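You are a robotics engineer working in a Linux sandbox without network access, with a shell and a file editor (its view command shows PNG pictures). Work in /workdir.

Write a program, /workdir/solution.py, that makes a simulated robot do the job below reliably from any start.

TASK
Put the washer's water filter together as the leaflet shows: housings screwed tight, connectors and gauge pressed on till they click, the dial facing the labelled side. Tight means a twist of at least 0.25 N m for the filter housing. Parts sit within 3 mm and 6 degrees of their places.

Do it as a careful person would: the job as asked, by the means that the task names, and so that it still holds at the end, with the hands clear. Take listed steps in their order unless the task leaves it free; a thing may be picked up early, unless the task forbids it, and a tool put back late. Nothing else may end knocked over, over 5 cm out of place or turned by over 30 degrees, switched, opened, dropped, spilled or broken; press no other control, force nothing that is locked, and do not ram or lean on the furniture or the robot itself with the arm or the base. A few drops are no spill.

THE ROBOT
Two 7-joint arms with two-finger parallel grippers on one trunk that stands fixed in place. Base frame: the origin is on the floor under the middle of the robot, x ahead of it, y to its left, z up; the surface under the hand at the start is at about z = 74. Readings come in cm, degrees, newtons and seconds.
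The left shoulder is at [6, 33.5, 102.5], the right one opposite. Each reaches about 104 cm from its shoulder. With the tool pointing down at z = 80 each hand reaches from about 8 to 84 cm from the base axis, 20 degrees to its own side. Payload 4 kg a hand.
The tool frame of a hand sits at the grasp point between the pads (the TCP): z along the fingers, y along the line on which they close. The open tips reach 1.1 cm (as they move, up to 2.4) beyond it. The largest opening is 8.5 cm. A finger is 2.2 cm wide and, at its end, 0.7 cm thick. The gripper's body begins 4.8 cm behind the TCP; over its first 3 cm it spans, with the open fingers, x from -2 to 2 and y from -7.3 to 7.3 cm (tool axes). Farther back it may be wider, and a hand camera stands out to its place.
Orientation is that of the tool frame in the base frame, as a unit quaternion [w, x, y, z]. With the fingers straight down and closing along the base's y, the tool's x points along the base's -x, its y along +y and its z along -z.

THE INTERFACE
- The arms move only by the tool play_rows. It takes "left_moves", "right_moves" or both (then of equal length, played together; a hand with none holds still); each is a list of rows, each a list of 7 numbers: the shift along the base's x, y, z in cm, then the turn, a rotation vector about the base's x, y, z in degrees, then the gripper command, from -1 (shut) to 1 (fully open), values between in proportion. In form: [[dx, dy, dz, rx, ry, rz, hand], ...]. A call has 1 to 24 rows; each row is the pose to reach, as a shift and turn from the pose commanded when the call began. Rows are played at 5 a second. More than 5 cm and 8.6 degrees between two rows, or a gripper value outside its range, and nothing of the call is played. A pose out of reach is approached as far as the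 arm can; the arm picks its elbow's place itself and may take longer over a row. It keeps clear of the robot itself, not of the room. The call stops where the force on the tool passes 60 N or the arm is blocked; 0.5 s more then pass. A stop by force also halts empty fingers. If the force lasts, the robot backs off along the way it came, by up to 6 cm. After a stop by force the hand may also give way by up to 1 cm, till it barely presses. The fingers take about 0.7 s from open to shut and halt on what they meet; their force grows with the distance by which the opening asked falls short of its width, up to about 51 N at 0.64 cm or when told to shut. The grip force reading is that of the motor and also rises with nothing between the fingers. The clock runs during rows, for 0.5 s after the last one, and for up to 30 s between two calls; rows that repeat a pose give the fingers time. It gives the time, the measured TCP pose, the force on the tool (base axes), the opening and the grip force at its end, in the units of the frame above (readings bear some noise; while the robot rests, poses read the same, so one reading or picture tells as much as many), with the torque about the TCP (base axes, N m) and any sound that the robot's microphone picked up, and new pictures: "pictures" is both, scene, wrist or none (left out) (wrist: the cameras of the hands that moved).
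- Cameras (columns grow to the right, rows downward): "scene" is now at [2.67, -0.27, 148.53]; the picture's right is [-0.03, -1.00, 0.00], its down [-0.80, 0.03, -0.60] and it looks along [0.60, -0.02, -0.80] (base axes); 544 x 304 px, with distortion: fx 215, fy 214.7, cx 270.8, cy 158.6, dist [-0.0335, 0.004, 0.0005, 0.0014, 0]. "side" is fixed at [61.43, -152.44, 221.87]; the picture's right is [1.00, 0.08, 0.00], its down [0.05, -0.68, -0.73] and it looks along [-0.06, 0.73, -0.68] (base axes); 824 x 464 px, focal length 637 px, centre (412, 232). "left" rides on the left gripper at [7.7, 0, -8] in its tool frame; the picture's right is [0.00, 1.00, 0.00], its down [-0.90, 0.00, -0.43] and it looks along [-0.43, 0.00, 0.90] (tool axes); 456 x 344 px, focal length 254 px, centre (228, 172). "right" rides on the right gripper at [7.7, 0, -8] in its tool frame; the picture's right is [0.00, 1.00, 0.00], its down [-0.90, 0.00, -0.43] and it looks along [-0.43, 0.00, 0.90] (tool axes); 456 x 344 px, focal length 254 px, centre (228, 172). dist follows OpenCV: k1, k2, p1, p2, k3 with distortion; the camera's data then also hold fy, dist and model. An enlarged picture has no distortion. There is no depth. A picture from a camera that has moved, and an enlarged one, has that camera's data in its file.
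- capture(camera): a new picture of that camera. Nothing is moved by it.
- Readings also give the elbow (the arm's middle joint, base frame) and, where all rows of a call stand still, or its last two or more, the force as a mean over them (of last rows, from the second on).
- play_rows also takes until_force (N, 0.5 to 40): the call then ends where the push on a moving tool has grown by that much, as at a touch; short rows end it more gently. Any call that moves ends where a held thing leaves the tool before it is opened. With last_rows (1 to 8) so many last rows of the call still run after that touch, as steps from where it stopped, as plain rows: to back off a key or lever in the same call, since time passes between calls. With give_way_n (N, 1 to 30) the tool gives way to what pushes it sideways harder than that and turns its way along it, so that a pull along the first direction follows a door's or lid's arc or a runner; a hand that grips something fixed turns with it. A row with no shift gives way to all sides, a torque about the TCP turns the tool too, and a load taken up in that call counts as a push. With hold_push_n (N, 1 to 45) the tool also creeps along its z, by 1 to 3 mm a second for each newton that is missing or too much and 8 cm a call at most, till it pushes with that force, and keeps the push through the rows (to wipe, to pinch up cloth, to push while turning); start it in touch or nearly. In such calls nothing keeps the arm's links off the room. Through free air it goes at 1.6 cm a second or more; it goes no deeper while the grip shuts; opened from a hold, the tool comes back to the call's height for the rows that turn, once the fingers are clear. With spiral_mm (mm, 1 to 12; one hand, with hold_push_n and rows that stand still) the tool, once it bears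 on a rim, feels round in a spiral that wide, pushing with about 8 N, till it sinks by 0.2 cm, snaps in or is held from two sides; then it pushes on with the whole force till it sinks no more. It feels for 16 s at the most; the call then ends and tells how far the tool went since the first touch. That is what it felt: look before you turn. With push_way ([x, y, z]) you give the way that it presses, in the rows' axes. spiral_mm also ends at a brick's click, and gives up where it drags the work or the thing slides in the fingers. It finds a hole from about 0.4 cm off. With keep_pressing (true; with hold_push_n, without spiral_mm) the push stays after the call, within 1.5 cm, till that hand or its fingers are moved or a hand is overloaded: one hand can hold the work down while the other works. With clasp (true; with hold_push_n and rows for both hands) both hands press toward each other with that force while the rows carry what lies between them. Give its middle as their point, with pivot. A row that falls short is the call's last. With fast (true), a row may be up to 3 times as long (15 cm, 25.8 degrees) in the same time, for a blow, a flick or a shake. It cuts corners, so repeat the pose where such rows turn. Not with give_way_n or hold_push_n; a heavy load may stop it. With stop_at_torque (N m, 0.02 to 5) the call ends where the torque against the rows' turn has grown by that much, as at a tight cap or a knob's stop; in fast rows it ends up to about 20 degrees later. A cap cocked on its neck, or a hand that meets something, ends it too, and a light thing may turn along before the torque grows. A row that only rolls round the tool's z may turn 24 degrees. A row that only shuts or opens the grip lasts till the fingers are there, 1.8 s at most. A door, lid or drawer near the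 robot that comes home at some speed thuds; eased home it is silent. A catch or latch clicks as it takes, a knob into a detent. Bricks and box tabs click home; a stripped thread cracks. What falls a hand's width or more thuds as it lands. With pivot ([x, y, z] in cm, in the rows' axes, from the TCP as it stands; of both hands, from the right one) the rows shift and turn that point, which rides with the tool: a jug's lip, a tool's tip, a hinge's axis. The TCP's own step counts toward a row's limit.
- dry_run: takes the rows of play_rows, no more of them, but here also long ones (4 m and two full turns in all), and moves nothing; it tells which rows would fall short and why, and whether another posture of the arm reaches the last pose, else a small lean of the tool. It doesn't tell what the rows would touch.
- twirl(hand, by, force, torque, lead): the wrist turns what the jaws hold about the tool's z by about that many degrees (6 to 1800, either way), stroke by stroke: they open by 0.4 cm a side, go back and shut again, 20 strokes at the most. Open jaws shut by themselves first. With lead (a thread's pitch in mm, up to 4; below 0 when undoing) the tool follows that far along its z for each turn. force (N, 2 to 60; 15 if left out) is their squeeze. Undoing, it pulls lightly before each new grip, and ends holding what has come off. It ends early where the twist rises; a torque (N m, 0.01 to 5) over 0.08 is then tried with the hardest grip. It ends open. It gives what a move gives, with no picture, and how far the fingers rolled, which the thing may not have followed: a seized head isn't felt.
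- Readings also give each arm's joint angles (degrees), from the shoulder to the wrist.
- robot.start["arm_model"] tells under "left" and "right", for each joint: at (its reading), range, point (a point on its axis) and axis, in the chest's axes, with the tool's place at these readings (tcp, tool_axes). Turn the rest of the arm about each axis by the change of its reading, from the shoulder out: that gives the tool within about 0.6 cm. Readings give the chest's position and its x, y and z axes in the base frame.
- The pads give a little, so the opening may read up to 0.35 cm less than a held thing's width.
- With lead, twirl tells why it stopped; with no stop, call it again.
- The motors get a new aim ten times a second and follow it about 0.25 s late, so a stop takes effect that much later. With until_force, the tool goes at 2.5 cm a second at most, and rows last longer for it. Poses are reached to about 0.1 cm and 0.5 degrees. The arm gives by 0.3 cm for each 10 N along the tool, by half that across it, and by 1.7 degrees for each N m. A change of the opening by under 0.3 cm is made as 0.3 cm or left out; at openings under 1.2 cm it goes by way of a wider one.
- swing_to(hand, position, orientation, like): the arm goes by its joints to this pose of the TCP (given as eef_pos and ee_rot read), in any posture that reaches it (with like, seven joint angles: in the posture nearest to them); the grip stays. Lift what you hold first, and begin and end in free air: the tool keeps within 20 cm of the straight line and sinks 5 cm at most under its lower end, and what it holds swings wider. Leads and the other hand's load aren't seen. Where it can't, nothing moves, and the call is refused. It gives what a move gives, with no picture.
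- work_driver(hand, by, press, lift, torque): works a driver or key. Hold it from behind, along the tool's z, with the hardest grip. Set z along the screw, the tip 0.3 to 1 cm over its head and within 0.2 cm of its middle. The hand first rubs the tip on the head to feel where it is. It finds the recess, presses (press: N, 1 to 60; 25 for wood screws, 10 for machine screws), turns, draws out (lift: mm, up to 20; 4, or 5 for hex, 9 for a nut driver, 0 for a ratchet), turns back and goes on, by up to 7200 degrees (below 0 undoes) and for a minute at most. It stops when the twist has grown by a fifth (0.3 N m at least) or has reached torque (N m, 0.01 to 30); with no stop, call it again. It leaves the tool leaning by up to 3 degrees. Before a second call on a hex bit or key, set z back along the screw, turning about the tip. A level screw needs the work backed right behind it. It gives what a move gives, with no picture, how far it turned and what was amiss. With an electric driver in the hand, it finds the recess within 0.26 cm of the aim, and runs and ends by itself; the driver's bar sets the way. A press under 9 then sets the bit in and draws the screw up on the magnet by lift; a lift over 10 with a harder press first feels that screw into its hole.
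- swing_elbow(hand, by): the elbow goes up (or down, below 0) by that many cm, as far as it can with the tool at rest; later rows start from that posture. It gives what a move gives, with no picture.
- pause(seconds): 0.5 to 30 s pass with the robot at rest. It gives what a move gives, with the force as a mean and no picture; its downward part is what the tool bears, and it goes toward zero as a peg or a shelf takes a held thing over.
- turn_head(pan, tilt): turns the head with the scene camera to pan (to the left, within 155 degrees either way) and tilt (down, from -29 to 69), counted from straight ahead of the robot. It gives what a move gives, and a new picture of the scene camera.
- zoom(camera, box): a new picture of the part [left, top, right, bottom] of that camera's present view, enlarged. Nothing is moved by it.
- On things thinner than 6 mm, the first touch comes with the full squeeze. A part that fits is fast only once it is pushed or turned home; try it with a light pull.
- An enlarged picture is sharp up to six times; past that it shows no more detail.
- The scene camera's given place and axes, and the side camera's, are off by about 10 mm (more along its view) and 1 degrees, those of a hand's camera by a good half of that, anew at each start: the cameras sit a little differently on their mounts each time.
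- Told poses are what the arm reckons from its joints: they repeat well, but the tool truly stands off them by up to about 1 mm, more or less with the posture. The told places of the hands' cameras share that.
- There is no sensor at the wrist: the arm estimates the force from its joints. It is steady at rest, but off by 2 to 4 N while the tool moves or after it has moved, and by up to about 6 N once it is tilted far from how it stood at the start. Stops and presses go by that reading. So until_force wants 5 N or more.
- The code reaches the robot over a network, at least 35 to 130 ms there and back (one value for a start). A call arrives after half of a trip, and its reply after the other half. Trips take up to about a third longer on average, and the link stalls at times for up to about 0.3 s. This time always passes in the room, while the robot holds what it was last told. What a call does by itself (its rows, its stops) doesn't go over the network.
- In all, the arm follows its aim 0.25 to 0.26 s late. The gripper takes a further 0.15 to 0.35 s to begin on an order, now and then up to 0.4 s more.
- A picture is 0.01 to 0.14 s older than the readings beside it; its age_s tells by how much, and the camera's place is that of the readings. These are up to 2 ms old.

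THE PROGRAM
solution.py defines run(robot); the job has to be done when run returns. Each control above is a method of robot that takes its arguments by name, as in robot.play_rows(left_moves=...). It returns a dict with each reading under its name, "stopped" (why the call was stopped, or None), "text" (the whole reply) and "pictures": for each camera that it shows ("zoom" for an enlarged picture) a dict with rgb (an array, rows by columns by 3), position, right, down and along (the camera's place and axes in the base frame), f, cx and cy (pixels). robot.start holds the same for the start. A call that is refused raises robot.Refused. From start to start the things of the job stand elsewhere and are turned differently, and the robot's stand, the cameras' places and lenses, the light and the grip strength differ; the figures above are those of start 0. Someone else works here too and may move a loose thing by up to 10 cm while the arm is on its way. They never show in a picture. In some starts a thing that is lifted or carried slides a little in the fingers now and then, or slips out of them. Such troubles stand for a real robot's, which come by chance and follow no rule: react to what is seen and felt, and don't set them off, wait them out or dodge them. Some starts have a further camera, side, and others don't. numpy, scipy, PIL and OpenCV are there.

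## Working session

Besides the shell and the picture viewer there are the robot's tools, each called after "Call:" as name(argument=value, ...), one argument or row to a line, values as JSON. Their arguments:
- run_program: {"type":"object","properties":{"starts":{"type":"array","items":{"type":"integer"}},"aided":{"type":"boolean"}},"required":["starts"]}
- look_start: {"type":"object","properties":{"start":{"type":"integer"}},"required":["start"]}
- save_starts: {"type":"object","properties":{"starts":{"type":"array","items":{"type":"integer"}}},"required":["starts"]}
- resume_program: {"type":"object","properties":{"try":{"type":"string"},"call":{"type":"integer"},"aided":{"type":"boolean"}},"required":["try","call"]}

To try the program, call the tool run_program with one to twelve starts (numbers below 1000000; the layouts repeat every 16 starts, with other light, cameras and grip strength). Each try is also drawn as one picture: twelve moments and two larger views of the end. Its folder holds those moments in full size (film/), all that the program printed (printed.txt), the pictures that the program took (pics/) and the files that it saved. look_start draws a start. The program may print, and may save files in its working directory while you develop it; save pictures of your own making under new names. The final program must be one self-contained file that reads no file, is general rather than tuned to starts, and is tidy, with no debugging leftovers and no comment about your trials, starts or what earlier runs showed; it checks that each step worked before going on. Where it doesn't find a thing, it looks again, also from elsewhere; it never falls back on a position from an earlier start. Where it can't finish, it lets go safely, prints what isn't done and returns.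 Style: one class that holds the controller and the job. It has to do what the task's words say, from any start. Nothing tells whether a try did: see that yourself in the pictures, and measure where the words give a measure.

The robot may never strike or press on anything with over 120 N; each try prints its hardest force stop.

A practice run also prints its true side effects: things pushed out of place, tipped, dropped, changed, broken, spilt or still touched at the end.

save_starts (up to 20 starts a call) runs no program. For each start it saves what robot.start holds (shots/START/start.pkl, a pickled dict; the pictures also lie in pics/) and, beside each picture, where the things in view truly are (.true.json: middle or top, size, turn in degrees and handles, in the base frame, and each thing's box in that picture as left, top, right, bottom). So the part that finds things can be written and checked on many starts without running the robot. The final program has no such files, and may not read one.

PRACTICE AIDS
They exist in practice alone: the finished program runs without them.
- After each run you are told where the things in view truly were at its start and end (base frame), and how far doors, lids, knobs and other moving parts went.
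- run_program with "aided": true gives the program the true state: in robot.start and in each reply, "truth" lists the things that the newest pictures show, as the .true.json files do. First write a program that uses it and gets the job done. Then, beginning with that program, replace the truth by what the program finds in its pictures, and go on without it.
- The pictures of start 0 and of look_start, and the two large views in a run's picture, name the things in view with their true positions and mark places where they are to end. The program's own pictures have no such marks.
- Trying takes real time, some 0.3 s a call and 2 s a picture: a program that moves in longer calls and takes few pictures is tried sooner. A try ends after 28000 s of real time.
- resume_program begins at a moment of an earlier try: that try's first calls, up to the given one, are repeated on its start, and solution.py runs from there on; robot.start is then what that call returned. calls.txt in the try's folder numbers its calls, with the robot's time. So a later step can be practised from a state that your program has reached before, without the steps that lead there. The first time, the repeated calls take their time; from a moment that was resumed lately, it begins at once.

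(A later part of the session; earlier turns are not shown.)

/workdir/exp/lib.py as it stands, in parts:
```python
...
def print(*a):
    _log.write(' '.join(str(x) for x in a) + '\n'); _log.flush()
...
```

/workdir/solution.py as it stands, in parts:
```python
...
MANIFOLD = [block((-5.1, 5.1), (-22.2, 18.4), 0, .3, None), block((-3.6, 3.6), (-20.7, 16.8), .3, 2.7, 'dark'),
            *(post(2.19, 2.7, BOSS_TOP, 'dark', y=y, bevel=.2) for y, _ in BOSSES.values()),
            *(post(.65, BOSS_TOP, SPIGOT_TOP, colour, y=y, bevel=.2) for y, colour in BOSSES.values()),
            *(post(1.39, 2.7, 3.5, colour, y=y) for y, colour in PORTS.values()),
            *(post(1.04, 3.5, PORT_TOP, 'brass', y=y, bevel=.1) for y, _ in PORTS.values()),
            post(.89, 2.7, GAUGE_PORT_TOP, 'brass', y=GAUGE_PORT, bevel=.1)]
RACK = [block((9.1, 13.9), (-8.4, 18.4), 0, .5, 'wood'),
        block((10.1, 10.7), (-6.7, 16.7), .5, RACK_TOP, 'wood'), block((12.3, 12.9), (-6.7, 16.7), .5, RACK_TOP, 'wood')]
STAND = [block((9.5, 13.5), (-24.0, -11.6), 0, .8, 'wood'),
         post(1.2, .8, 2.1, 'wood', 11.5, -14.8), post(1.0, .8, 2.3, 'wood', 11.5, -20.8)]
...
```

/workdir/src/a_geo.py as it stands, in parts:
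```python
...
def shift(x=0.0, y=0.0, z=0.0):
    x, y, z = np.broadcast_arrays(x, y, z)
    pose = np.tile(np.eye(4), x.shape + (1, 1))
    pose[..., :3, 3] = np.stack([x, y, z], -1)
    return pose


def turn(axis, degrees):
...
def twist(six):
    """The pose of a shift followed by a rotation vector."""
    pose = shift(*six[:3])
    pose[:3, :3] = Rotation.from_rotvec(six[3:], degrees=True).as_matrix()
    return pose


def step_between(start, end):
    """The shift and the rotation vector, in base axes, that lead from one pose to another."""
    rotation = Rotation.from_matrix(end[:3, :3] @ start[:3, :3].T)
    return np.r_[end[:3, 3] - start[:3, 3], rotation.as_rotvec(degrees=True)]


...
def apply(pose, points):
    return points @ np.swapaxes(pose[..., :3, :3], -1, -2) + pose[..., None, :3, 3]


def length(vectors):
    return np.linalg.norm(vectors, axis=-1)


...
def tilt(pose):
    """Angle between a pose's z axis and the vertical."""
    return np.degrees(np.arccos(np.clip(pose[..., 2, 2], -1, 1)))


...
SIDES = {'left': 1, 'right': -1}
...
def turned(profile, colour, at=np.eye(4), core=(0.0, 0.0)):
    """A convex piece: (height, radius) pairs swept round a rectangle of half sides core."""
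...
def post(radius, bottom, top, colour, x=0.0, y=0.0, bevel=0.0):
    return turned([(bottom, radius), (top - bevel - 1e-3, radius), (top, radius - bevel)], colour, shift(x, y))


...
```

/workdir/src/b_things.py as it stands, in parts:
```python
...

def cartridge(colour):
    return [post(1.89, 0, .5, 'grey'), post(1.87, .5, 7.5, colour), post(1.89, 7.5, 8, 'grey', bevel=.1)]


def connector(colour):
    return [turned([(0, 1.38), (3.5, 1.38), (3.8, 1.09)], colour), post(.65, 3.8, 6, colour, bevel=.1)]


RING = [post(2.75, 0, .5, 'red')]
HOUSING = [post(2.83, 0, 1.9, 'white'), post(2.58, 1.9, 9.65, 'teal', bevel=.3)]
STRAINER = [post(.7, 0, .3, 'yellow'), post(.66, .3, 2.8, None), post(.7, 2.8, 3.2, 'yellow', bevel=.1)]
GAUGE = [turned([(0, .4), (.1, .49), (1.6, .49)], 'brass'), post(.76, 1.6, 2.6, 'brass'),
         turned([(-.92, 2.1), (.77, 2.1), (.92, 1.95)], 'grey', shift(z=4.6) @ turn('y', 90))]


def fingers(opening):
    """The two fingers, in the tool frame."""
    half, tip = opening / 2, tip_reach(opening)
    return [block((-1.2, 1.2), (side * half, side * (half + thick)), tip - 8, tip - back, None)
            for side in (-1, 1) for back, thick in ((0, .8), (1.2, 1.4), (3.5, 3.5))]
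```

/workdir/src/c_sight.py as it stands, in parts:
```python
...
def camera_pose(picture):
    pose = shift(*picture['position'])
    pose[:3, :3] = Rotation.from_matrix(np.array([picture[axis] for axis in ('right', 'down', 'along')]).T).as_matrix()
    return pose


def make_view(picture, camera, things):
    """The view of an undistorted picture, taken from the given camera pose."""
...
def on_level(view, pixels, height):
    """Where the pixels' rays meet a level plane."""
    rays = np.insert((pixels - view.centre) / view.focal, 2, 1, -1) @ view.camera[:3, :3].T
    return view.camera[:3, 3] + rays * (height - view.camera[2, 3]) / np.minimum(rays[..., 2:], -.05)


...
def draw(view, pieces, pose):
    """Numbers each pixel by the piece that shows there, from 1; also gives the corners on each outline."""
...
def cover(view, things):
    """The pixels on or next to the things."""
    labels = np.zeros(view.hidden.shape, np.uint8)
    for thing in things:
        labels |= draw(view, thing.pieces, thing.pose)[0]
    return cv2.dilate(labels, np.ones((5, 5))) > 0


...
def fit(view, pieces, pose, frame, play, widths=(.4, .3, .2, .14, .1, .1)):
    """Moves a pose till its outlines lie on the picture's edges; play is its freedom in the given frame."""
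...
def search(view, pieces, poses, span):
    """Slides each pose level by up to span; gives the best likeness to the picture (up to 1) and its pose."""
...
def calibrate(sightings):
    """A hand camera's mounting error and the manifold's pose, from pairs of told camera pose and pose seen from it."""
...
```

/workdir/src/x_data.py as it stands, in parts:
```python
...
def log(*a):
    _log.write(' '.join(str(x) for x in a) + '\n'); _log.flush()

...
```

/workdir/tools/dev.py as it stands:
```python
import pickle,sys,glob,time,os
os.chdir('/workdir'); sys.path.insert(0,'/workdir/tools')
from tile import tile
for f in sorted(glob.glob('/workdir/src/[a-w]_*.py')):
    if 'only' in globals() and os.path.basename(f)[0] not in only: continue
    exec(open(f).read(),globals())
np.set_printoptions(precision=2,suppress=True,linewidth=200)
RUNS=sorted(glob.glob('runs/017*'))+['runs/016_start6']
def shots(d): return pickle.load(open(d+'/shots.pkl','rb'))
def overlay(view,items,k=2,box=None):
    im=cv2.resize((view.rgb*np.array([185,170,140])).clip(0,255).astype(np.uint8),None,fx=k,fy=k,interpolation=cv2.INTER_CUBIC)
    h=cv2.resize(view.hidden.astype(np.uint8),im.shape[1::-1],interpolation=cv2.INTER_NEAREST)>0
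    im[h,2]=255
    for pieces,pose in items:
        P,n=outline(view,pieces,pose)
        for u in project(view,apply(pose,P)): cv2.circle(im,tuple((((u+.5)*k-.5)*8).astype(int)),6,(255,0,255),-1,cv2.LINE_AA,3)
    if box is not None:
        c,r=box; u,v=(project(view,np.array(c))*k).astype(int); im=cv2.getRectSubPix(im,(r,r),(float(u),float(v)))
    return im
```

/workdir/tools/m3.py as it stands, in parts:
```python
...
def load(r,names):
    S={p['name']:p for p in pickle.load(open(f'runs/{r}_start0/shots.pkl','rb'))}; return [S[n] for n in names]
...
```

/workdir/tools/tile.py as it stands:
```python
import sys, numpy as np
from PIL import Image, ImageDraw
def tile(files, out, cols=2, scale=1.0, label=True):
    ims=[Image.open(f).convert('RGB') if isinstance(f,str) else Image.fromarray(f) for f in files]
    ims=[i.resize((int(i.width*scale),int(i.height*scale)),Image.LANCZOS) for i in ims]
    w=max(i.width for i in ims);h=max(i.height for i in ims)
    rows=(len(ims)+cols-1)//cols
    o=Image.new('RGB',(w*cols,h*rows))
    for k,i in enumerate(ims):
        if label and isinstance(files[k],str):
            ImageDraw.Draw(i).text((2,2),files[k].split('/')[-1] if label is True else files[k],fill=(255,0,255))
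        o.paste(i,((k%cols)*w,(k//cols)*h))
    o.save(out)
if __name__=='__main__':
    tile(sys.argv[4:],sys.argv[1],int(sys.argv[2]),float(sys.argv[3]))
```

```bash
cd /workdir; cat > /tmp/v.py <<'E'
only='abc'
exec(open('/workdir/tools/dev.py').read())
FIX=MANIFOLD+RACK+STAND
C=pickle.load(open('view/cams.pkl','rb')); d='runs/017_start20'; h='left'; out=[]
for s in shots(d):
    if 'cal' not in s['name'] or s['cam']!=h: continue
    M=shift(*np.round(s['M'])); F=SimpleNamespace(pieces=fingers(8.5),pose=s[h+'_pose'])
    v=make_view(s,camera_pose(s)@twist(C[d,h]),[F,SimpleNamespace(pieces=FIX,pose=M)]); v.hidden=cover(v,[F]); out.append(overlay(v,[(FIX,M)]))
tile(out,'view/a.png',2,.7)
E
python3 /tmp/v.py
```

```text
(no output)
```

View /workdir/view/a.png

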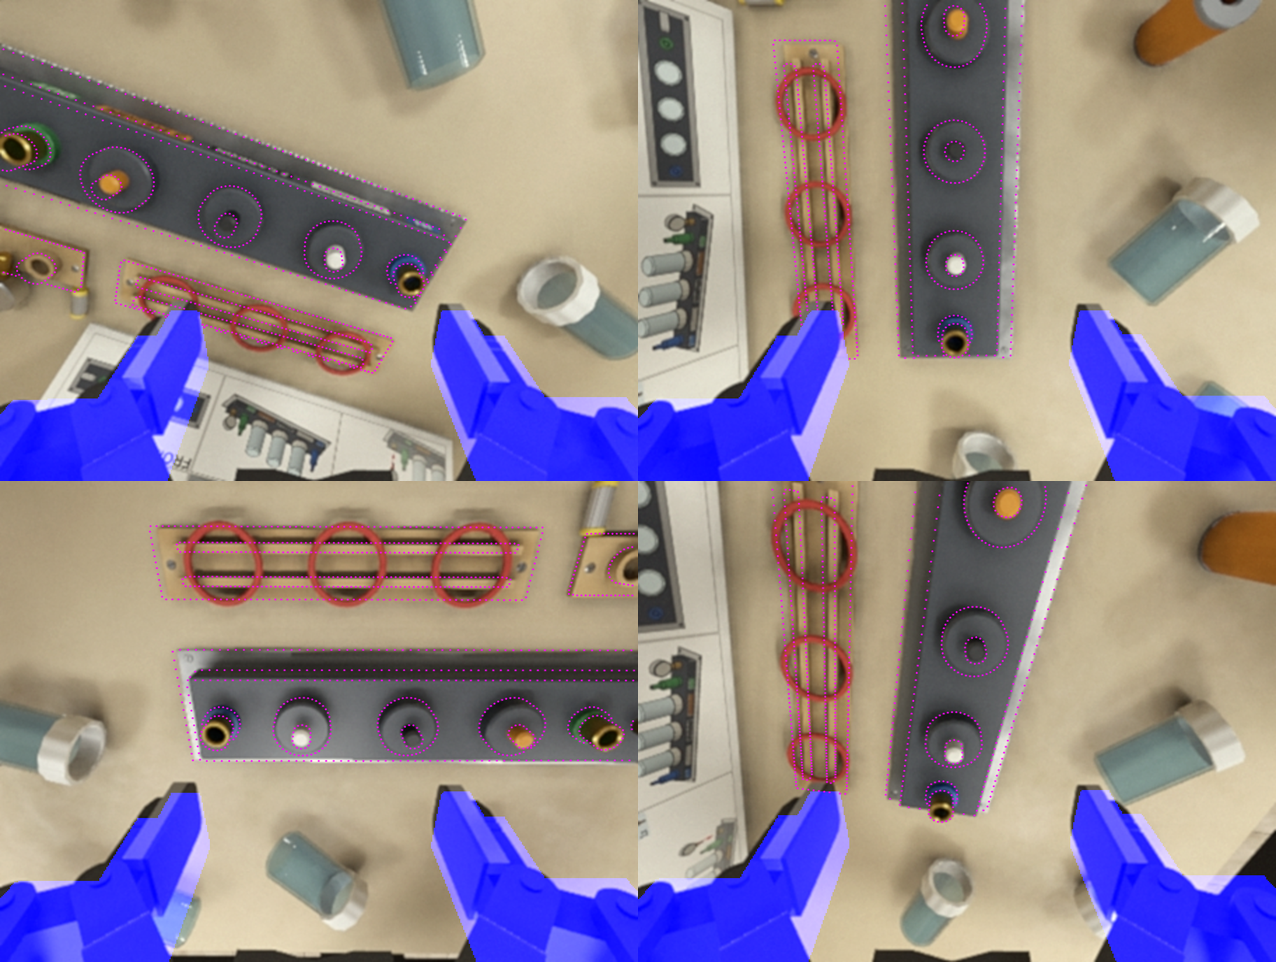

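```bash
cd /workdir; cat > /tmp/cal.py <<'E'
only='abc'
exec(open('/workdir/tools/dev.py').read())
FIX=MANIFOLD+RACK+STAND
C=pickle.load(open('view/cams.pkl','rb')); N={}
for name,pcs in (('all',FIX),):
  E=[];Z=[]
  for d in RUNS:
    S=shots(d)
    for h in SIDES:
        V=[]
        for s in S:
            if 'cal' not in s['name'] or s['cam']!=h: continue
            M=shift(*np.round(s['M']))
            F=SimpleNamespace(pieces=fingers(8.0),pose=s[h+'_pose'])
            v=make_view(s,camera_pose(s),[F,SimpleNamespace(pieces=FIX,pose=M)]); v.hidden=cover(v,[F]); v.told=v.camera; V.append(v)
        V=[V[2],V[0],V[1]]+V[3:]
        err=np.eye(4); Mx=M@shift(1.5,-1); sight={}
        for k in list(range(len(V)))*2:
            v=V[k]; v.camera=v.told@err
            P=search(v,MANIFOLD,[Mx@shift(z=z) for z in (np.arange(-2.5,2.6,.5) if not sight else (0,))],3)[1] if k not in sight else Mx
            fr=shift(*on_level(v,v.centre,77))
            P=fit(v,MANIFOLD[2:],P,fr,(1,1,1,1,1,1),(.6,.5,.5,.4,.4,.3,.2))
            P=fit(v,pcs,P,fr,(1,1,1,1,1,1),(.3,.3,.2,.14,.1,.1))
            sight[k]=v.told,v.told@np.linalg.inv(v.camera)@P
            err,Mx,res=calibrate(list(sight.values()))
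        E.append(np.r_[step_between(twist(C[d,h]),err),step_between(M,Mx)[[0,1,2,5]],res]); N[d,h]=err,Mx
        if res>.08 or d[-2:]=='20': print(d[-2:],h[0],len(sight),E[-1],step_between(np.eye(4),err))
  print(name,'mean',np.mean(E,0),'\n std',np.std(E,0))
pickle.dump(N,open('view/cams2.pkl','wb'))
E
python3 /tmp/cal.py
```

```text
20 l 4 [ 0.39  0.97 -0.28  1.65 -0.97  0.06 -0.13  0.11  0.03 -0.68  0.05] [ 0.15  0.15 -1.86  0.36 -0.4   0.05]
20 r 4 [-0.03  0.06  0.02  0.15 -0.02  0.68  0.05  0.05  0.   -0.66  0.09] [ 0.59 -0.35 -0.12 -0.53 -0.07  0.02]
24 l 4 [-0.09 -0.02 -0.02 -0.11  0.16 -0.3   0.05  0.06  0.04  0.36  0.08] [0.22 0.34 0.7  0.23 0.06 0.09]
24 r 4 [ 0.02 -0.04  0.01 -0.08 -0.02  0.11  0.02 -0.01 -0.   -0.1   0.08] [ 0.07  0.31 -1.39 -0.64 -0.01 -0.16]
25 r 4 [ 0.04  0.07 -0.03  0.23 -0.03 -0.18  0.01  0.03  0.03  0.15  0.34] [ 0.07  0.73  0.24 -0.03 -0.14 -0.3 ]
26 l 4 [-0.01  0.02 -0.09  0.1  -0.16  0.71  0.06 -0.02  0.04 -0.73  0.31] [-0.36  0.5   1.1  -0.08  0.2   0.33]
28 r 4 [-0.06 -0.04 -0.04 -0.06  0.14 -0.27 -0.03  0.04  0.04  0.29  0.1 ] [ 0.47 -0.05 -1.1  -0.4   0.15  0.21]
31 r 4 [ 0.11  0.02 -0.07  0.21 -0.18  0.16  0.09  0.12  0.04 -0.19  0.32] [ 0.08  0.68 -0.53 -0.09  0.16 -0.11]
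t6 r 4 [ 0.02 -0.04 -0.01 -0.14  0.02 -0.14  0.   -0.05  0.02  0.14  0.08] [ 0.12 -0.02 -0.51  0.36  0.13 -0.05]
all mean [ 0.03  0.03 -0.02  0.06 -0.06  0.09 -0.02  0.03  0.02 -0.11  0.09] 
 std [0.1  0.19 0.07 0.33 0.22 0.28 0.07 0.04 0.02 0.32 0.09]
```

```bash
cd /workdir; sed -i "s/P=fit(v,MANIFOLD\[2:\],P,fr,(1,1,1,1,1,1)/P=fit(v,MANIFOLD[2:],P,fr,(1,1,1,.5,.05,.5)/" /tmp/cal.py; python3 - <<'E'
s=open('/tmp/cal.py').read()
s=s.replace("FIX=MANIFOLD+RACK+STAND\n","FIX=MANIFOLD+RACK+STAND\nsrc=open('src/c_sight.py').read(); src=src[src.index('def calibrate'):].replace('values[:6], (values[8]','values[:6], values[9]/.05, (values[8]').replace(':-7',':-8'); exec(src)\n")
open('/tmp/cal.py','w').write(s)
E
python3 /tmp/cal.py; cp /tmp/cal.py tools/cal.py
```

```text
20 l 4 [ 0.27  0.97 -0.28  1.65 -0.73 -0.53 -0.05  0.11  0.02 -0.    0.05] [ 0.03  0.16 -1.86  0.37 -0.15 -0.54]
20 r 4 [-0.14  0.05  0.02  0.15  0.21  0.1  -0.05  0.05  0.   -0.    0.09] [ 0.48 -0.36 -0.12 -0.53  0.17 -0.55]
28 r 4 [ 0.   -0.04 -0.04 -0.06  0.02 -0.02  0.01  0.04  0.04  0.    0.09] [ 0.52 -0.05 -1.1  -0.4   0.03  0.46]
all mean [ 0.01  0.02 -0.02  0.03 -0.02 -0.   -0.01  0.03  0.02 -0.    0.05] 
 std [0.07 0.19 0.07 0.33 0.15 0.11 0.05 0.04 0.02 0.   0.02]
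```

```bash
cd /workdir; python3 - <<'E'
s=open('src/b_things.py').read()
a=s.index("def cartridge(colour)"); b=s.index("def fingers")
s=s[:a]+'''def cartridge(colour):
    return [post(1.89, 0, .5, 'grey'), post(1.87, .5, 7.5, colour), post(1.89, 7.5, 8, 'grey', bevel=.1)]


def connector(colour):
    return [turned([(0, 1.38), (3.5, 1.38), (3.8, 1.09)], colour), post(.65, 3.8, 6, colour, bevel=.1)]


RING = [turned([(0, 2.5), (.07, 2.68), (.25, 2.75), (.43, 2.68), (.5, 2.5)], 'red'), post(2.25, .24, .26, None)]
HOUSING = [post(2.83, 0, 1.9, 'white'), post(2.58, 1.9, 9.65, 'teal', bevel=.3)]
STRAINER = [post(.6, 0, .01, 'steel'), turned([(.01, .6), (.1, .7), (.3, .7)], 'yellow'), post(.63, .3, 2.85, 'steel'),
            post(.7, 2.85, 3.2, 'yellow', bevel=.1)]
GAUGE = [turned([(0, .4), (.1, .49), (1.6, .49)], 'brass'), post(.76, 1.6, 2.6, 'brass'),
         turned([(-.92, 2.1), (.77, 2.1), (.92, 1.95)], 'steel', shift(z=4.6) @ turn('y', 90))]


'''+s[b:]
open('src/b_things.py','w').write(s)
s=open('src/c_sight.py').read()
s=s.replace("    'teal':","    'steel': ((-.05, .15, -.15), (.06, .12, .4)),\n    'teal':")
open('src/c_sight.py','w').write(s)
E
cat > tools/parts.py <<'E'
only='abc'
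exec(open('/workdir/tools/dev.py').read())
FIX=MANIFOLD+RACK+STAND
CAM=pickle.load(open('view/cams2.pkl','rb'))
K={'sediment cartridge':(cartridge('white'),8,1.89),'carbon cartridge':(cartridge('black'),8,1.89),'resin cartridge':(cartridge('orange'),8,1.89),
 'inlet connector':(connector('blue'),6,1.38),'outlet connector':(connector('green'),6,1.38),'filter housing':(HOUSING,9.65,2.75),'mesh strainer':(STRAINER,3.2,.7),'pressure gauge':(GAUGE,6.7,.98)}
def handview(d,s):
    h=s['cam']; err,M=CAM[d,h]; F=SimpleNamespace(pieces=fingers(s[h+'_width']),pose=s[h+'_pose'])
    v=make_view(s,camera_pose(s)@err,[F,SimpleNamespace(pieces=FIX,pose=M)]); v.hidden=cover(v,[F]); return v
def locate(v,t):
    pcs,H,r=K[t['name']]; at=shift(*t['centre'][:2],74)
    poses=[at] if t['tilt']<20 else [at@shift(z=r)@turn('z',y)@turn('y',-90)@shift(z=-H/2) for y in range(0,360,15)]
    sc,P=search(v,pcs,poses,1.5); c=apply(P,np.array([[0,0,H/2]]))[0]
    return sc,fit(v,pcs,P,shift(*c),(1,1,.1,3,3,10) if t['tilt']>20 else (1,1,.05,.3,.3,1))
if __name__=='__main__':
  stat={};E={};ims=[];POS={}
  for d in RUNS:
    for i,s in enumerate(shots(d)):
        if s['name']!='full': continue
        v=handview(d,s); t=s['target']; pcs,H,r=K[t['name']]; sc,P=locate(v,t); c=apply(P,np.array([[0,0,H/2]]))[0]
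        e=c-t['centre']; E.setdefault(t['name'],[]).append(np.r_[sc,e]); POS[d,i]=P
        if length(e)>.25: print(d[-2:],t['name'],round(sc,2),e,round(float(tilt(P))),t['tilt']); ims.append(overlay(v,[(pcs,P)],2,(t['centre'],300))); continue
        lg=np.log(v.rgb+.06)-np.log(1.06); sh=np.stack([lg[...,0]-lg[...,1],lg[...,2]-lg[...,1],lg[...,1]],-1)
        for pc,pose,nm in ((pcs,P,t['name'].split()[-1][:4]),(FIX,CAM[d,s['cam']][1],'fix')):
            L=draw(v,pc,pose)[0]*~v.hidden
            for k,p in enumerate(pc):
                m=cv2.erode((L==k+1).astype(np.uint8),np.ones((3,3)))>0
                if m.sum()>10: x=sh[m]; stat.setdefault((p.colour or '-',nm),[]).append(x[np.random.randint(len(x),size=200)])
        x=sh[~v.hidden&~cover(v,[SimpleNamespace(pieces=pcs,pose=P),SimpleNamespace(pieces=FIX,pose=CAM[d,s['cam']][1])])]; stat.setdefault(('table',''),[]).append(x[np.random.randint(len(x),size=200)])
  for n,e in E.items(): e=np.array(e); print(n,len(e),'min score',e[:,0].min().round(2),'med',np.median(e,0),'mad',np.median(abs(e-np.median(e,0)),0))
  for k in sorted(stat): x=np.vstack(stat[k]); print(k,len(stat[k]),*np.percentile(x,[10,50,90],axis=0).T)
  pickle.dump(POS,open('view/pos.pkl','wb')); pickle.dump(stat,open('view/stat.pkl','wb'))
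  if ims: tile(ims[:15],'view/a.png',5,.9)
E
time python3 tools/parts.py
```

```text
20 pressure gauge 0.52 [ 0.37 -0.28 -0.53] 91 98
26 pressure gauge 0.77 [ 0.28 -0.06 -0.09] 91 90
28 filter housing 0.78 [-0.14 -0.15 -0.17] 94 92
31 filter housing 0.8 [-0.23  0.09 -0.18] 92 92
pressure gauge 13 min score 0.52 med [ 0.77  0.07 -0.03 -0.05] mad [0.03 0.07 0.05 0.02]
filter housing 39 min score 0.71 med [ 0.8  -0.    0.   -0.08] mad [0.03 0.04 0.04 0.04]
outlet connector 13 min score 0.83 med [ 0.95 -0.03 -0.   -0.07] mad [0.03 0.06 0.03 0.02]
resin cartridge 13 min score 0.86 med [ 0.93  0.02 -0.01 -0.02] mad [0.01 0.04 0.03 0.01]
sediment cartridge 13 min score 0.61 med [ 0.77 -0.02  0.01 -0.01] mad [0.11 0.04 0.03 0.01]
carbon cartridge 13 min score 0.89 med [ 0.94  0.    0.02 -0.  ] mad [0.02 0.02 0.02 0.01]
inlet connector 13 min score 0.84 med [ 1.01 -0.02 -0.   -0.04] mad [0.03 0.04 0.04 0.02]
mesh strainer 13 min score 0.68 med [ 0.7 -0.  -0.  -0. ] mad [0.01 0.06 0.03 0.  ]
('-', 'fix') 108 [-0.1  -0.07 -0.02] [0.06 0.13 0.18] [-1.27 -0.58  0.27]
('black', 'cart') 12 [-0.06 -0.01  0.05] [-0.06  0.04  0.12] [-1.5  -1.35 -1.08]
('black', 'fix') 18 [-0.11 -0.06 -0.01] [0.07 0.13 0.19] [-1.96 -1.44 -0.85]
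('blue', 'conn') 26 [-0.55 -0.47 -0.33] [0.51 0.6  0.65] [-0.78 -0.47 -0.27]
('blue', 'fix') 25 [-0.65 -0.48 -0.32] [0.5  0.6  0.69] [-1.5  -1.04 -0.53]
('brass', 'fix') 101 [-0.17  0.11  0.22] [-0.96 -0.52 -0.11] [-2.01 -1.14 -0.2 ]
('brass', 'gaug') 22 [0.05 0.16 0.21] [-0.75 -0.57 -0.21] [-0.72 -0.52  0.01]
('dark', 'fix') 272 [-0.13 -0.09 -0.02] [0.05 0.18 0.22] [-1.41 -0.88 -0.37]
('green', 'conn') 26 [-0.6  -0.54 -0.41] [-0.36 -0.29 -0.17] [-0.57 -0.17 -0.01]
('green', 'fix') 36 [-0.67 -0.53 -0.38] [-0.44 -0.29 -0.13] [-1.23 -0.72 -0.25]
('grey', 'cart') 39 [-0.11 -0.09 -0.05] [0.11 0.18 0.2 ] [-1.   -0.01  0.08]
('orange', 'cart') 12 [0.28 0.34 0.38] [-0.79 -0.65 -0.49] [-0.78 -0.6  -0.35]
('orange', 'fix') 21 [0.2  0.31 0.36] [-0.88 -0.65 -0.3 ] [-0.96 -0.51 -0.09]
('steel', 'gaug') 11 [-0.09 -0.07 -0.01] [0.05 0.15 0.18] [-0.5  -0.27  0.24]
('steel', 'stra') 13 [-0.06  0.01  0.04] [-0.11 -0.04  0.13] [-0.51 -0.35 -0.07]
('table', '') 126 [-0.02 -0.    0.02] [-0.04 -0.    0.04] [-0.23 -0.    0.12]
('teal', 'hous') 37 [-0.25 -0.21 -0.09] [0.07 0.16 0.19] [-0.44 -0.3  -0.15]
('white', 'cart') 13 [-0.05 -0.02  0.02] [-0.03  0.04  0.09] [-0.44 -0.25  0.01]
('white', 'fix') 11 [-0.07 -0.05 -0.03] [0.08 0.11 0.13] [-0.43 -0.05  0.26]
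('white', 'hous') 37 [-0.08 -0.07 -0.03] [0.06 0.14 0.16] [-0.16  0.17  0.31]
('wood', 'fix') 275 [0.05 0.09 0.28] [-0.3  -0.13 -0.04] [-1.07 -0.28  0.03]
('yellow', 'stra') 13 [0.01 0.03 0.08] [-0.71 -0.55 -0.35] [-0.2   0.14  0.18]
real	0m9.403s
user	0m9.189s
sys	0m0.220s
```

View /workdir/view/a.png

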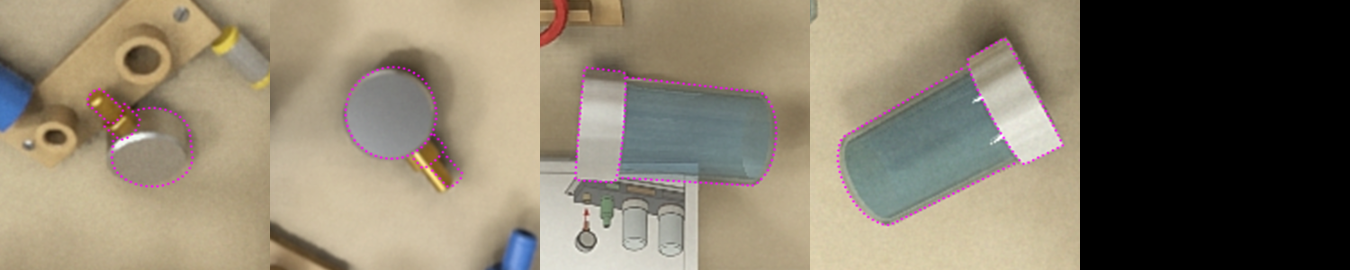

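```bash
cd /workdir
ls exp runs; grep -l "stop_at_torque" exp/*.py; for f in $(grep -l "stop_at_torque" exp/*.py | tail -1); do cat $f | cut -c1-220; done
```

```text
exp:
e1.py
e10.py
e11.py
e12.py
e2.py
e3.py
e4.py
e5.py
e6.py
e7.py
e8.py
e9.py
kin.py
lib.py

runs:
002_start0
003_start0
004_start0
005_start0
006_start0
007_start0
008_start0
009_start0
010_start0
011_start0
012_start0
013_start0
014_start0
015_start4
015_start6
016_start13
016_start2
016_start4
016_start6
017_start16
017_start17
017_start18
017_start19
017_start20
017_start23
017_start24
017_start25
017_start26
017_start28
017_start29
017_start31
```

```bash
cd /workdir; for d in runs/00[5-9]* runs/01[0-4]*; do if grep -q -i "torque" $d/log.txt $d/printed.txt 2>/dev/null; then echo $d $(wc -l < $d/log.txt); fi; done; grep -h -i -m3 "heard" runs/014*/log.txt | cut -c1-400
```

```text
spiral t=228.9 p=[ 56.09 -17.52  83.75] z=[-0.02 -0.01 -1.  ] yaw=-89.6 F=[-3.0, 0.0, 0.8] T=[-0.12, -0.17, 0.01] w=1.22 gf=50.9 the right tool went since the first touch: [0.07, 0.08, -1.62] heard: snap stopped in row 4 (right hand): it sank and bears again, or is held from two sides; the commanded pose is now the measured one
heard: snap
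```

```bash
cd /workdir; grep -n -i "screw\|twirl\|-24\|24\*" exp/e*.py | cut -c1-200 | head -20; cat exp/e8.py | cut -c1-200 | head -40; for d in runs/00[6-9]* runs/010*; do echo $d; grep -i -E "stroke|turn|roll" $d/log.txt 2>/dev/null | tail -14 | cut -c1-170; done | tail -40
```

```text
exp/e6.py:22:        b.call('twirl', hand=h, by=120, force=40, torque=0.5, lead=3); b.rep(h, 'twirl'); b.truth('housing', near=b.pose(h)[0]); print(b.st['left_joint angles'])
def views(b, h, P, rad, name, poses):
    for k, (yaw, pitch) in enumerate(poses):
        R = tool(yaw, pitch); go(b, h, cam_pose(P, 26, R), R); b.zoom_at(h, P, rad, f'{name}{k}')
def run(robot):
    b = B(robot); h = 'right'
    go(b, 'left', [40, 42, 105], tool(20))
    b.snap('scene', 's0')
    R = tool(0); b.grip(h, 6)
    go(b, h, [62.5, -31.5, 92], R); go(b, h, [62.5, -31.5, 81.5], R); b.grip(h, 0)
    go(b, h, [62.5, -31.5, 92], R); go(b, h, [56, -3, 92], R); go(b, h, [56, -3, 88], R)
    go(b, h, [56, -3, 85], R, until_force=8); b.grip(h, 6); go(b, h, [56, -3, 98], R); b.grip(h, 8.5)
    views(b, h, [49.5, -31.3, 75.6], 3, 'str', [(-90, 25), (-20, 15)])
    views(b, h, [34.4, -26, 75.4], 5, 'out', [(-20, -20), (-120, 10)])
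    views(b, h, [41.5, -5.4, 75], 5, 'gau', [(-120, 10), (0, 10), (0, -20)])
    views(b, h, [72, -33.7, 78], 7, 'sed', [(0, 25), (-80, 10)])
    # strainer
    R = tool(-90); b.grip(h, 3.5)
    go(b, h, [49.5, -31.3, 90], R); go(b, h, [49.5, -31.3, 76.3 + 2.45], R); b.grip(h, 0); b.rep(h, 'strainer'); b.truth('strainer')
    go(b, h, [49.5, -31.3, 92], R); b.snap(h, 'str_held'); b.zoom_at(h, b.pose(h)[0] - [0, 0, 3], 3, 'str_heldz')
    go(b, h, [56, 11.6, 94], R); go(b, h, [56, 11.6, 84.5], R); b.truth('strainer'); b.snap(h, 'str_over')
    go(b, h, [56, 11.6, 80], R, until_force=6); b.rep(h, 'str down'); b.truth('strainer')
    b.grip(h, 3); b.truth('strainer'); go(b, h, [56, 11.6, 92], R); b.zoom_at(h, [56, 11.6, 79], 4, 'str_done'); b.truth('strainer')
    # gauge
    a = rz(3) @ [0, -1, 0]; G = np.array([41.5, -5.4, 75.0]) + a * 1.25
    R = frame(-a - Z, np.cross(a, Z)); R = R if R[2, 0] > 0 else R @ rz(180)
    b.grip(h, 6); P = G + [0, 0, .15] - R[:, 2] * (tip(4.2) - .4) + a * -.3
    go(b, h, [45, -15, 95], tool(0)); go(b, h, P - R[:, 2] * 8, R); go(b, h, P, R, until_force=6); b.grip(h, 0); b.rep(h, 'gauge'); b.truth('gauge')
    go(b, h, P + [0, 0, 15], R); b.snap(h, 'g_held'); b.truth('gauge')
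    p, R = b.pose(h); t = tpos(b, 'gauge', p); a = rz(t['yaw']) @ [0, -1, 0]; foot = R.T @ (np.array(t['centre']) - a * 3.35 - p)
    T = Rot.from_rotvec(np.cross(a, Z) * np.pi / 2).as_matrix(); R2 = T @ R; R2 = rz(-np.degrees(np.arctan2(R2[1, 2], R2[0, 2])) - 10) @ R2
    P = np.array([67.5, -23.8, 76.3]) - R2 @ foot; print(ik(h, P, R2, (10, 30)))
    go(b, h, [55, -20, 98], tool(-90, 0)); go(b, h, P + [0, 0, 10], R2); go(b, h, P + [0, 0, .8], R2); b.truth('gauge'); b.snap(h, 'g_over')
    t = tpos(b, 'gauge', p); P[:2] += np.array([67.5, -23.8]) - t['centre'][:2]; go(b, h, P + [0, 0, .6], R2)
    go(b, h, P - [0, 0, 2.5], R2, until_force=6); b.rep(h, 'gauge down'); b.truth('gauge')
    b.grip(h, 6); go(b, h, b.pose(h)[0] - R2[:, 2] * 7, R2); b.truth('gauge'); b.zoom_at(h, [67.5, -23.8, 78], 5, 'g_stand')
    go(b, h, [62, -23.8, 95], tool(0)); b.snap('scene', 's1')
runs/006_start0
runs/007_start0
runs/008_start0
twirl t=93.3 p=[ 56.05 -11.34  86.53] z=[-0.  0. -1.] yaw=-30.0 F=[1.4, 1.3, -0.6] T=[-0.07, 0.36, -0.03] w=6.46 gf=0.1 fingers rolled: 120.0 strokes: 2
twirl t=110.8 p=[ 55.83 -11.2   86.53] z=[ 0.    0.01 -1.  ] yaw=-30.1 F=[0.7, -0.2, 1.0] T=[-0.02, 0.32, -0.16] w=6.43 gf=0.1 fingers rolled: 120.0 strokes: 2
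twirl t=127.6 p=[ 55.88 -11.27  86.45] z=[ 0.    0.01 -1.  ] yaw=-30.1 F=[0.9, -0.2, 1.0] T=[0.05, 0.31, -0.09] w=6.43 gf=0.1 fingers rolled: 120.0 strokes: 2
twirl t=144.5 p=[ 55.85 -11.2   86.36] z=[ 0.    0.01 -1.  ] yaw=-30.4 F=[-0.2, 0.3, 0.0] T=[-0.09, 0.05, -0.03] w=6.46 gf=0.1 fingers rolled: 120.0 strokes: 2
twirl t=161.3 p=[ 55.93 -11.17  86.32] z=[ 0.01  0.   -1.  ] yaw=-30.3 F=[0.6, -1.2, -0.1] T=[0.17, 0.18, -0.17] w=6.56 gf=0.1 fingers rolled: 120.0 strokes: 2
twirl t=178.6 p=[ 55.88 -11.3   86.27] z=[ 0.01  0.01 -1.  ] yaw=-30.4 F=[0.4, -0.3, 1.1] T=[-0.01, 0.16, -0.08] w=6.43 gf=0.1 fingers rolled: 120.0 strokes: 2
twirl t=195.8 p=[ 55.95 -11.16  86.25] z=[ 0.01  0.01 -1.  ] yaw=-30.5 F=[0.1, 0.0, 0.9] T=[0.02, 0.08, -0.02] w=6.46 gf=0.0 fingers rolled: 120.0 strokes: 2
twirl t=213.0 p=[ 55.88 -11.21  86.21] z=[ 0.    0.01 -1.  ] yaw=-30.6 F=[0.5, 0.0, 0.7] T=[-0.04, 0.12, -0.08] w=6.56 gf=0.1 fingers rolled: 120.0 strokes: 2
runs/009_start0
turn t=239.3 p=[ 55.83 -11.23  86.09] z=[-0.01  0.   -1.  ] yaw=128.3 F=[0.0, 0.3, 0.4] T=[-0.09, 0.0, 0.46] w=5.15 gf=49.0
turn t=240.8 p=[ 55.9  -11.36  86.1 ] z=[-0. -0. -1.] yaw=119.4 F=[3.8, -5.0, 0.7] T=[-0.2, 0.81, 1.09] w=5.12 gf=47.6
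turn t=242.2 p=[ 55.85 -11.23  86.07] z=[-0.01 -0.   -1.  ] yaw=109.0 F=[0.1, -0.8, 3.7] T=[0.15, 0.18, 0.85] w=5.18 gf=50.2
turn t=243.6 p=[ 55.86 -11.23  86.06] z=[-0.01  0.   -1.  ] yaw=98.3 F=[0.8, -2.1, 2.9] T=[0.31, 0.51, 0.17] w=5.12 gf=47.3
turn t=244.9 p=[ 55.86 -11.19  86.04] z=[-0.01  0.   -1.  ] yaw=89.1 F=[0.1, -0.5, 1.6] T=[0.01, 0.02, 0.9] w=5.18 gf=50.4
turn t=246.3 p=[ 55.87 -11.23  86.03] z=[-0.  0. -1.] yaw=77.9 F=[-0.3, -0.7, 0.4] T=[0.07, 0.06, 0.31] w=5.15 gf=48.0
turn t=247.7 p=[ 55.85 -11.27  86.02] z=[-0.  0. -1.] yaw=69.3 F=[0.5, -3.9, 2.7] T=[0.31, 0.48, 0.86] w=5.15 gf=49.1
turn t=249.1 p=[ 55.85 -11.23  86.03] z=[-0.    0.01 -1.  ] yaw=58.7 F=[-0.9, 1.4, 1.1] T=[-0.15, -0.02, 0.61] w=5.15 gf=50.1
turn t=250.4 p=[ 55.99 -11.08  86.02] z=[-0.    0.01 -1.  ] yaw=49.7 F=[2.1, 2.8, 0.5] T=[-1.03, -0.69, 0.82] w=5.12 gf=47.7
turn t=251.8 p=[ 55.93 -11.19  85.99] z=[ 0.  0. -1.] yaw=38.5 F=[4.6, -2.3, 0.8] T=[0.13, 0.43, 0.73] w=5.18 gf=50.5
turn t=253.2 p=[ 55.97 -11.17  85.99] z=[ 0.    0.01 -1.  ] yaw=29.2 F=[4.1, -2.7, 3.6] T=[0.55, 0.65, 0.75] w=5.12 gf=47.3
turn t=254.5 p=[ 55.87 -11.26  85.98] z=[ 0.    0.01 -1.  ] yaw=19.1 F=[2.3, -2.6, 1.4] T=[-0.1, 0.1, 0.81] w=5.18 gf=50.5
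turn t=255.9 p=[ 55.87 -11.27  85.98] z=[ 0.    0.01 -1.  ] yaw=8.1 F=[2.4, -2.0, 0.3] T=[-0.37, -0.1, 0.31] w=5.12 gf=47.6
turn t=257.2 p=[ 55.86 -11.27  85.98] z=[ 0.    0.01 -1.  ] yaw=-0.6 F=[-0.4, -1.7, 1.8] T=[-0.19, 0.25, 0.88] w=5.15 gf=49.8
runs/010_start0
```

```bash
cd /workdir; cat runs/009_start0/solution.py | sed -n '/^def run/,$p' | cut -c1-220; cat runs/009_start0/log.txt | cut -c1-200 | head -16; sed -n '/^def run/,$p' runs/010_start0/solution.py | cut -c1-200 | head -20; head -12 runs/010_start0/log.txt | cut -c1-220
```

```text
def run(robot):
    b = B(robot); h = 'left'; b.g[h] = 6.5 / 4.25 - 1
    b.call('pause', seconds=.5); b.snap('scene', 's0')
    def show(tag):
        b.rep(h, tag); b.truth('housing', near=b.pose(h)[0])
    b.rel(h, [0, 0, 0], [0, 0, 288], n=12); show('back'); print(b.st['left_joint angles'])
    b.grip(h, 0); show('grip')
    for i in range(26):
        r = b.rel(h, [0, 0, -.007], [0, 0, -10], n=4); show('turn')
        if abs(b.st['left_wrist_torque'][2]) > 2.5 or 'crack' in r['text']: break
    b.grip(h, 6.5); show('open')
back t=219.5 p=[ 55.82 -11.2   86.17] z=[ 0.01 -0.   -1.  ] yaw=-102.5 F=[0.0, -0.1, 1.1] T=[0.02, 0.11, 0.06] w=6.56 gf=0.0
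   TRUE filter housing [56.0, -11.2, 82.1] [5.7, 5.7, 9.7] yaw 52.0 tilt 0 {}
[59.5, 65.2, 58.6, 47.4, -50.9, 85.6, -98.0]
grip t=221.4 p=[ 55.82 -11.23  86.17] z=[ 0.01 -0.   -1.  ] yaw=-102.3 F=[-0.8, 0.8, -0.5] T=[0.05, 0.46, -0.08] w=5.18 gf=50.6
   TRUE filter housing [56.0, -11.2, 82.1] [5.7, 5.7, 9.7] yaw 52.0 tilt 0 {}
turn t=222.7 p=[ 55.84 -11.22  86.16] z=[ 0. -0. -1.] yaw=-112.6 F=[0.9, 0.6, 0.1] T=[-0.23, -0.1, -0.09] w=5.18 gf=50.2
   TRUE filter housing [56.0, -11.2, 82.1] [5.7, 5.7, 9.7] yaw 42.0 tilt 0 {}
turn t=224.1 p=[ 55.84 -11.23  86.15] z=[ 0.   -0.01 -1.  ] yaw=-122.5 F=[4.4, -2.5, 0.3] T=[0.59, 0.95, -0.14] w=5.18 gf=50.1
   TRUE filter housing [56.0, -11.2, 82.1] [5.7, 5.7, 9.7] yaw 32.0 tilt 0 {}
turn t=225.5 p=[ 55.85 -11.23  86.14] z=[ 0. -0. -1.] yaw=-132.8 F=[3.0, -0.5, 0.1] T=[-0.36, 0.07, -0.09] w=5.18 gf=50.3
   TRUE filter housing [56.0, -11.2, 82.1] [5.7, 5.7, 9.7] yaw 21.0 tilt 0 {}
turn t=226.8 p=[ 55.86 -11.23  86.13] z=[-0.   -0.01 -1.  ] yaw=-142.4 F=[2.4, -2.9, 0.6] T=[0.93, 0.66, 0.02] w=5.18 gf=49.2
   TRUE filter housing [56.0, -11.2, 82.1] [5.7, 5.7, 9.7] yaw 12.0 tilt 0 {}
turn t=228.2 p=[ 55.86 -11.24  86.12] z=[-0.   -0.01 -1.  ] yaw=-152.7 F=[3.3, -2.0, 0.8] T=[-0.18, 0.19, 0.02] w=5.18 gf=49.8
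   TRUE filter housing [56.0, -11.2, 82.1] [5.7, 5.7, 9.7] yaw 1.0 tilt 0 {}
turn t=229.6 p=[ 55.86 -11.23  86.13] z=[-0.   -0.01 -1.  ] yaw=-162.5 F=[1.9, -2.1, 1.3] T=[1.0, 0.42, 0.03] w=5.18 gf=50.2
def run(robot):
    b = B(robot); h = 'right'
    go(b, 'left', [40, 42, 105], tool(20))
    b.snap('scene', 's0')
    R = tool(0); b.grip(h, 6)
    go(b, h, [62.5, -31.5, 92], R); go(b, h, [62.5, -31.5, 81.5], R); b.grip(h, 0)
    go(b, h, [62.5, -31.5, 92], R); go(b, h, [56, -3, 92], R); go(b, h, [56, -3, 88], R)
    go(b, h, [56, -3, 85], R, until_force=8); b.grip(h, 6); go(b, h, [56, -3, 98], R); b.grip(h, 8.5)
    views(b, h, [49.5, -31.3, 75.6], 3, 'str', [(-90, 25), (-20, 15)])
    views(b, h, [34.4, -26, 75.4], 5, 'out', [(-20, -20), (-120, 10)])
    views(b, h, [41.5, -5.4, 75], 5, 'gau', [(-120, 10), (0, 10), (0, -20)])
    views(b, h, [72, -33.7, 78], 7, 'sed', [(0, 25), (-80, 10)])
    # strainer
    R = tool(-90); b.grip(h, 3.5)
    go(b, h, [49.5, -31.3, 90], R); go(b, h, [49.5, -31.3, 76.3 + 2.45], R); b.grip(h, 0); b.rep(h, 'strainer'); b.truth('strainer')
    go(b, h, [49.5, -31.3, 92], R); b.snap(h, 'str_held'); b.zoom_at(h, b.pose(h)[0] - [0, 0, 3], 3, 'str_heldz')
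    go(b, h, [56, 11.6, 94], R); go(b, h, [56, 11.6, 84.5], R); b.truth('strainer'); b.snap(h, 'str_over')
    go(b, h, [56, 11.6, 80], R, until_force=6); b.rep(h, 'str down'); b.truth('strainer')
    b.grip(h, 3); b.truth('strainer'); go(b, h, [56, 11.6, 92], R); b.zoom_at(h, [56, 11.6, 79], 4, 'str_done'); b.truth('strainer')
    # gauge
GO err=[0.   0.04 0.83] q=[7.9, 56.9, -51.7, 70.2, 43.7, 72.3, 121.2] t=14.2 p=[56.   -2.96 85.83] z=[ 0.  0. -1.] yaw=-0.0 F=[-0.5, -0.1, -1.0] T=[-0.05, -0.13, -0.06] w=3.78 gf=49.9 stopped in row 1 (right hand): the f
strainer t=50.5 p=[ 49.46 -31.43  78.73] z=[-0.  0. -1.] yaw=-90.3 F=[-1.5, 0.9, -0.3] T=[-0.17, -0.24, -0.13] w=1.34 gf=50.6
   TRUE mesh strainer [49.5, -31.3, 75.6] [1.4, 1.4, 3.2] yaw 34.0 tilt 2 {}
   TRUE mesh strainer [56.0, 11.7, 81.3] [1.4, 1.4, 3.2] yaw 34.0 tilt 0 {}
GO err=[ 0.01 -0.03  3.82] q=[30.1, 65.6, -39.2, 43.3, 35.7, 79.5, 33.9] t=57.5 p=[56.01 11.57 83.82] z=[-0. -0. -1.] yaw=-89.9 F=[-1.3, -0.6, 0.0] T=[-0.06, -0.18, 0.03] w=1.34 gf=50.5 stopped in row 1 (right hand): the
str down t=57.5 p=[56.01 11.57 83.82] z=[-0. -0. -1.] yaw=-89.9 F=[-1.3, -0.6, 0.0] T=[-0.06, -0.18, 0.03] w=1.34 gf=50.5 stopped in row 1 (right hand): the force on the tool changed by as much as was asked; the commande
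   TRUE mesh strainer [56.0, 11.7, 80.6] [1.4, 1.4, 3.2] yaw 34.0 tilt 1 {}
   TRUE mesh strainer [56.0, 11.6, 79.1] [1.4, 1.4, 3.2] yaw 33.0 tilt 0 {}
   TRUE mesh strainer [56.0, 11.6, 79.1] [1.4, 1.4, 3.2] yaw 33.0 tilt 0 {}
gauge t=73.0 p=[41.55 -7.6  76.5 ] z=[-0.04  0.7  -0.71] yaw=-86.9 F=[0.1, 2.1, -2.1] T=[-0.27, 0.01, 0.02] w=4.19 gf=50.3
   TRUE pressure gauge [41.4, -5.4, 75.0] [4.2, 2.0, 6.7] yaw 3.0 tilt 90 {}
   TRUE pressure gauge [41.4, -5.4, 89.9] [4.2, 2.0, 6.7] yaw 3.0 tilt 90 {}
```

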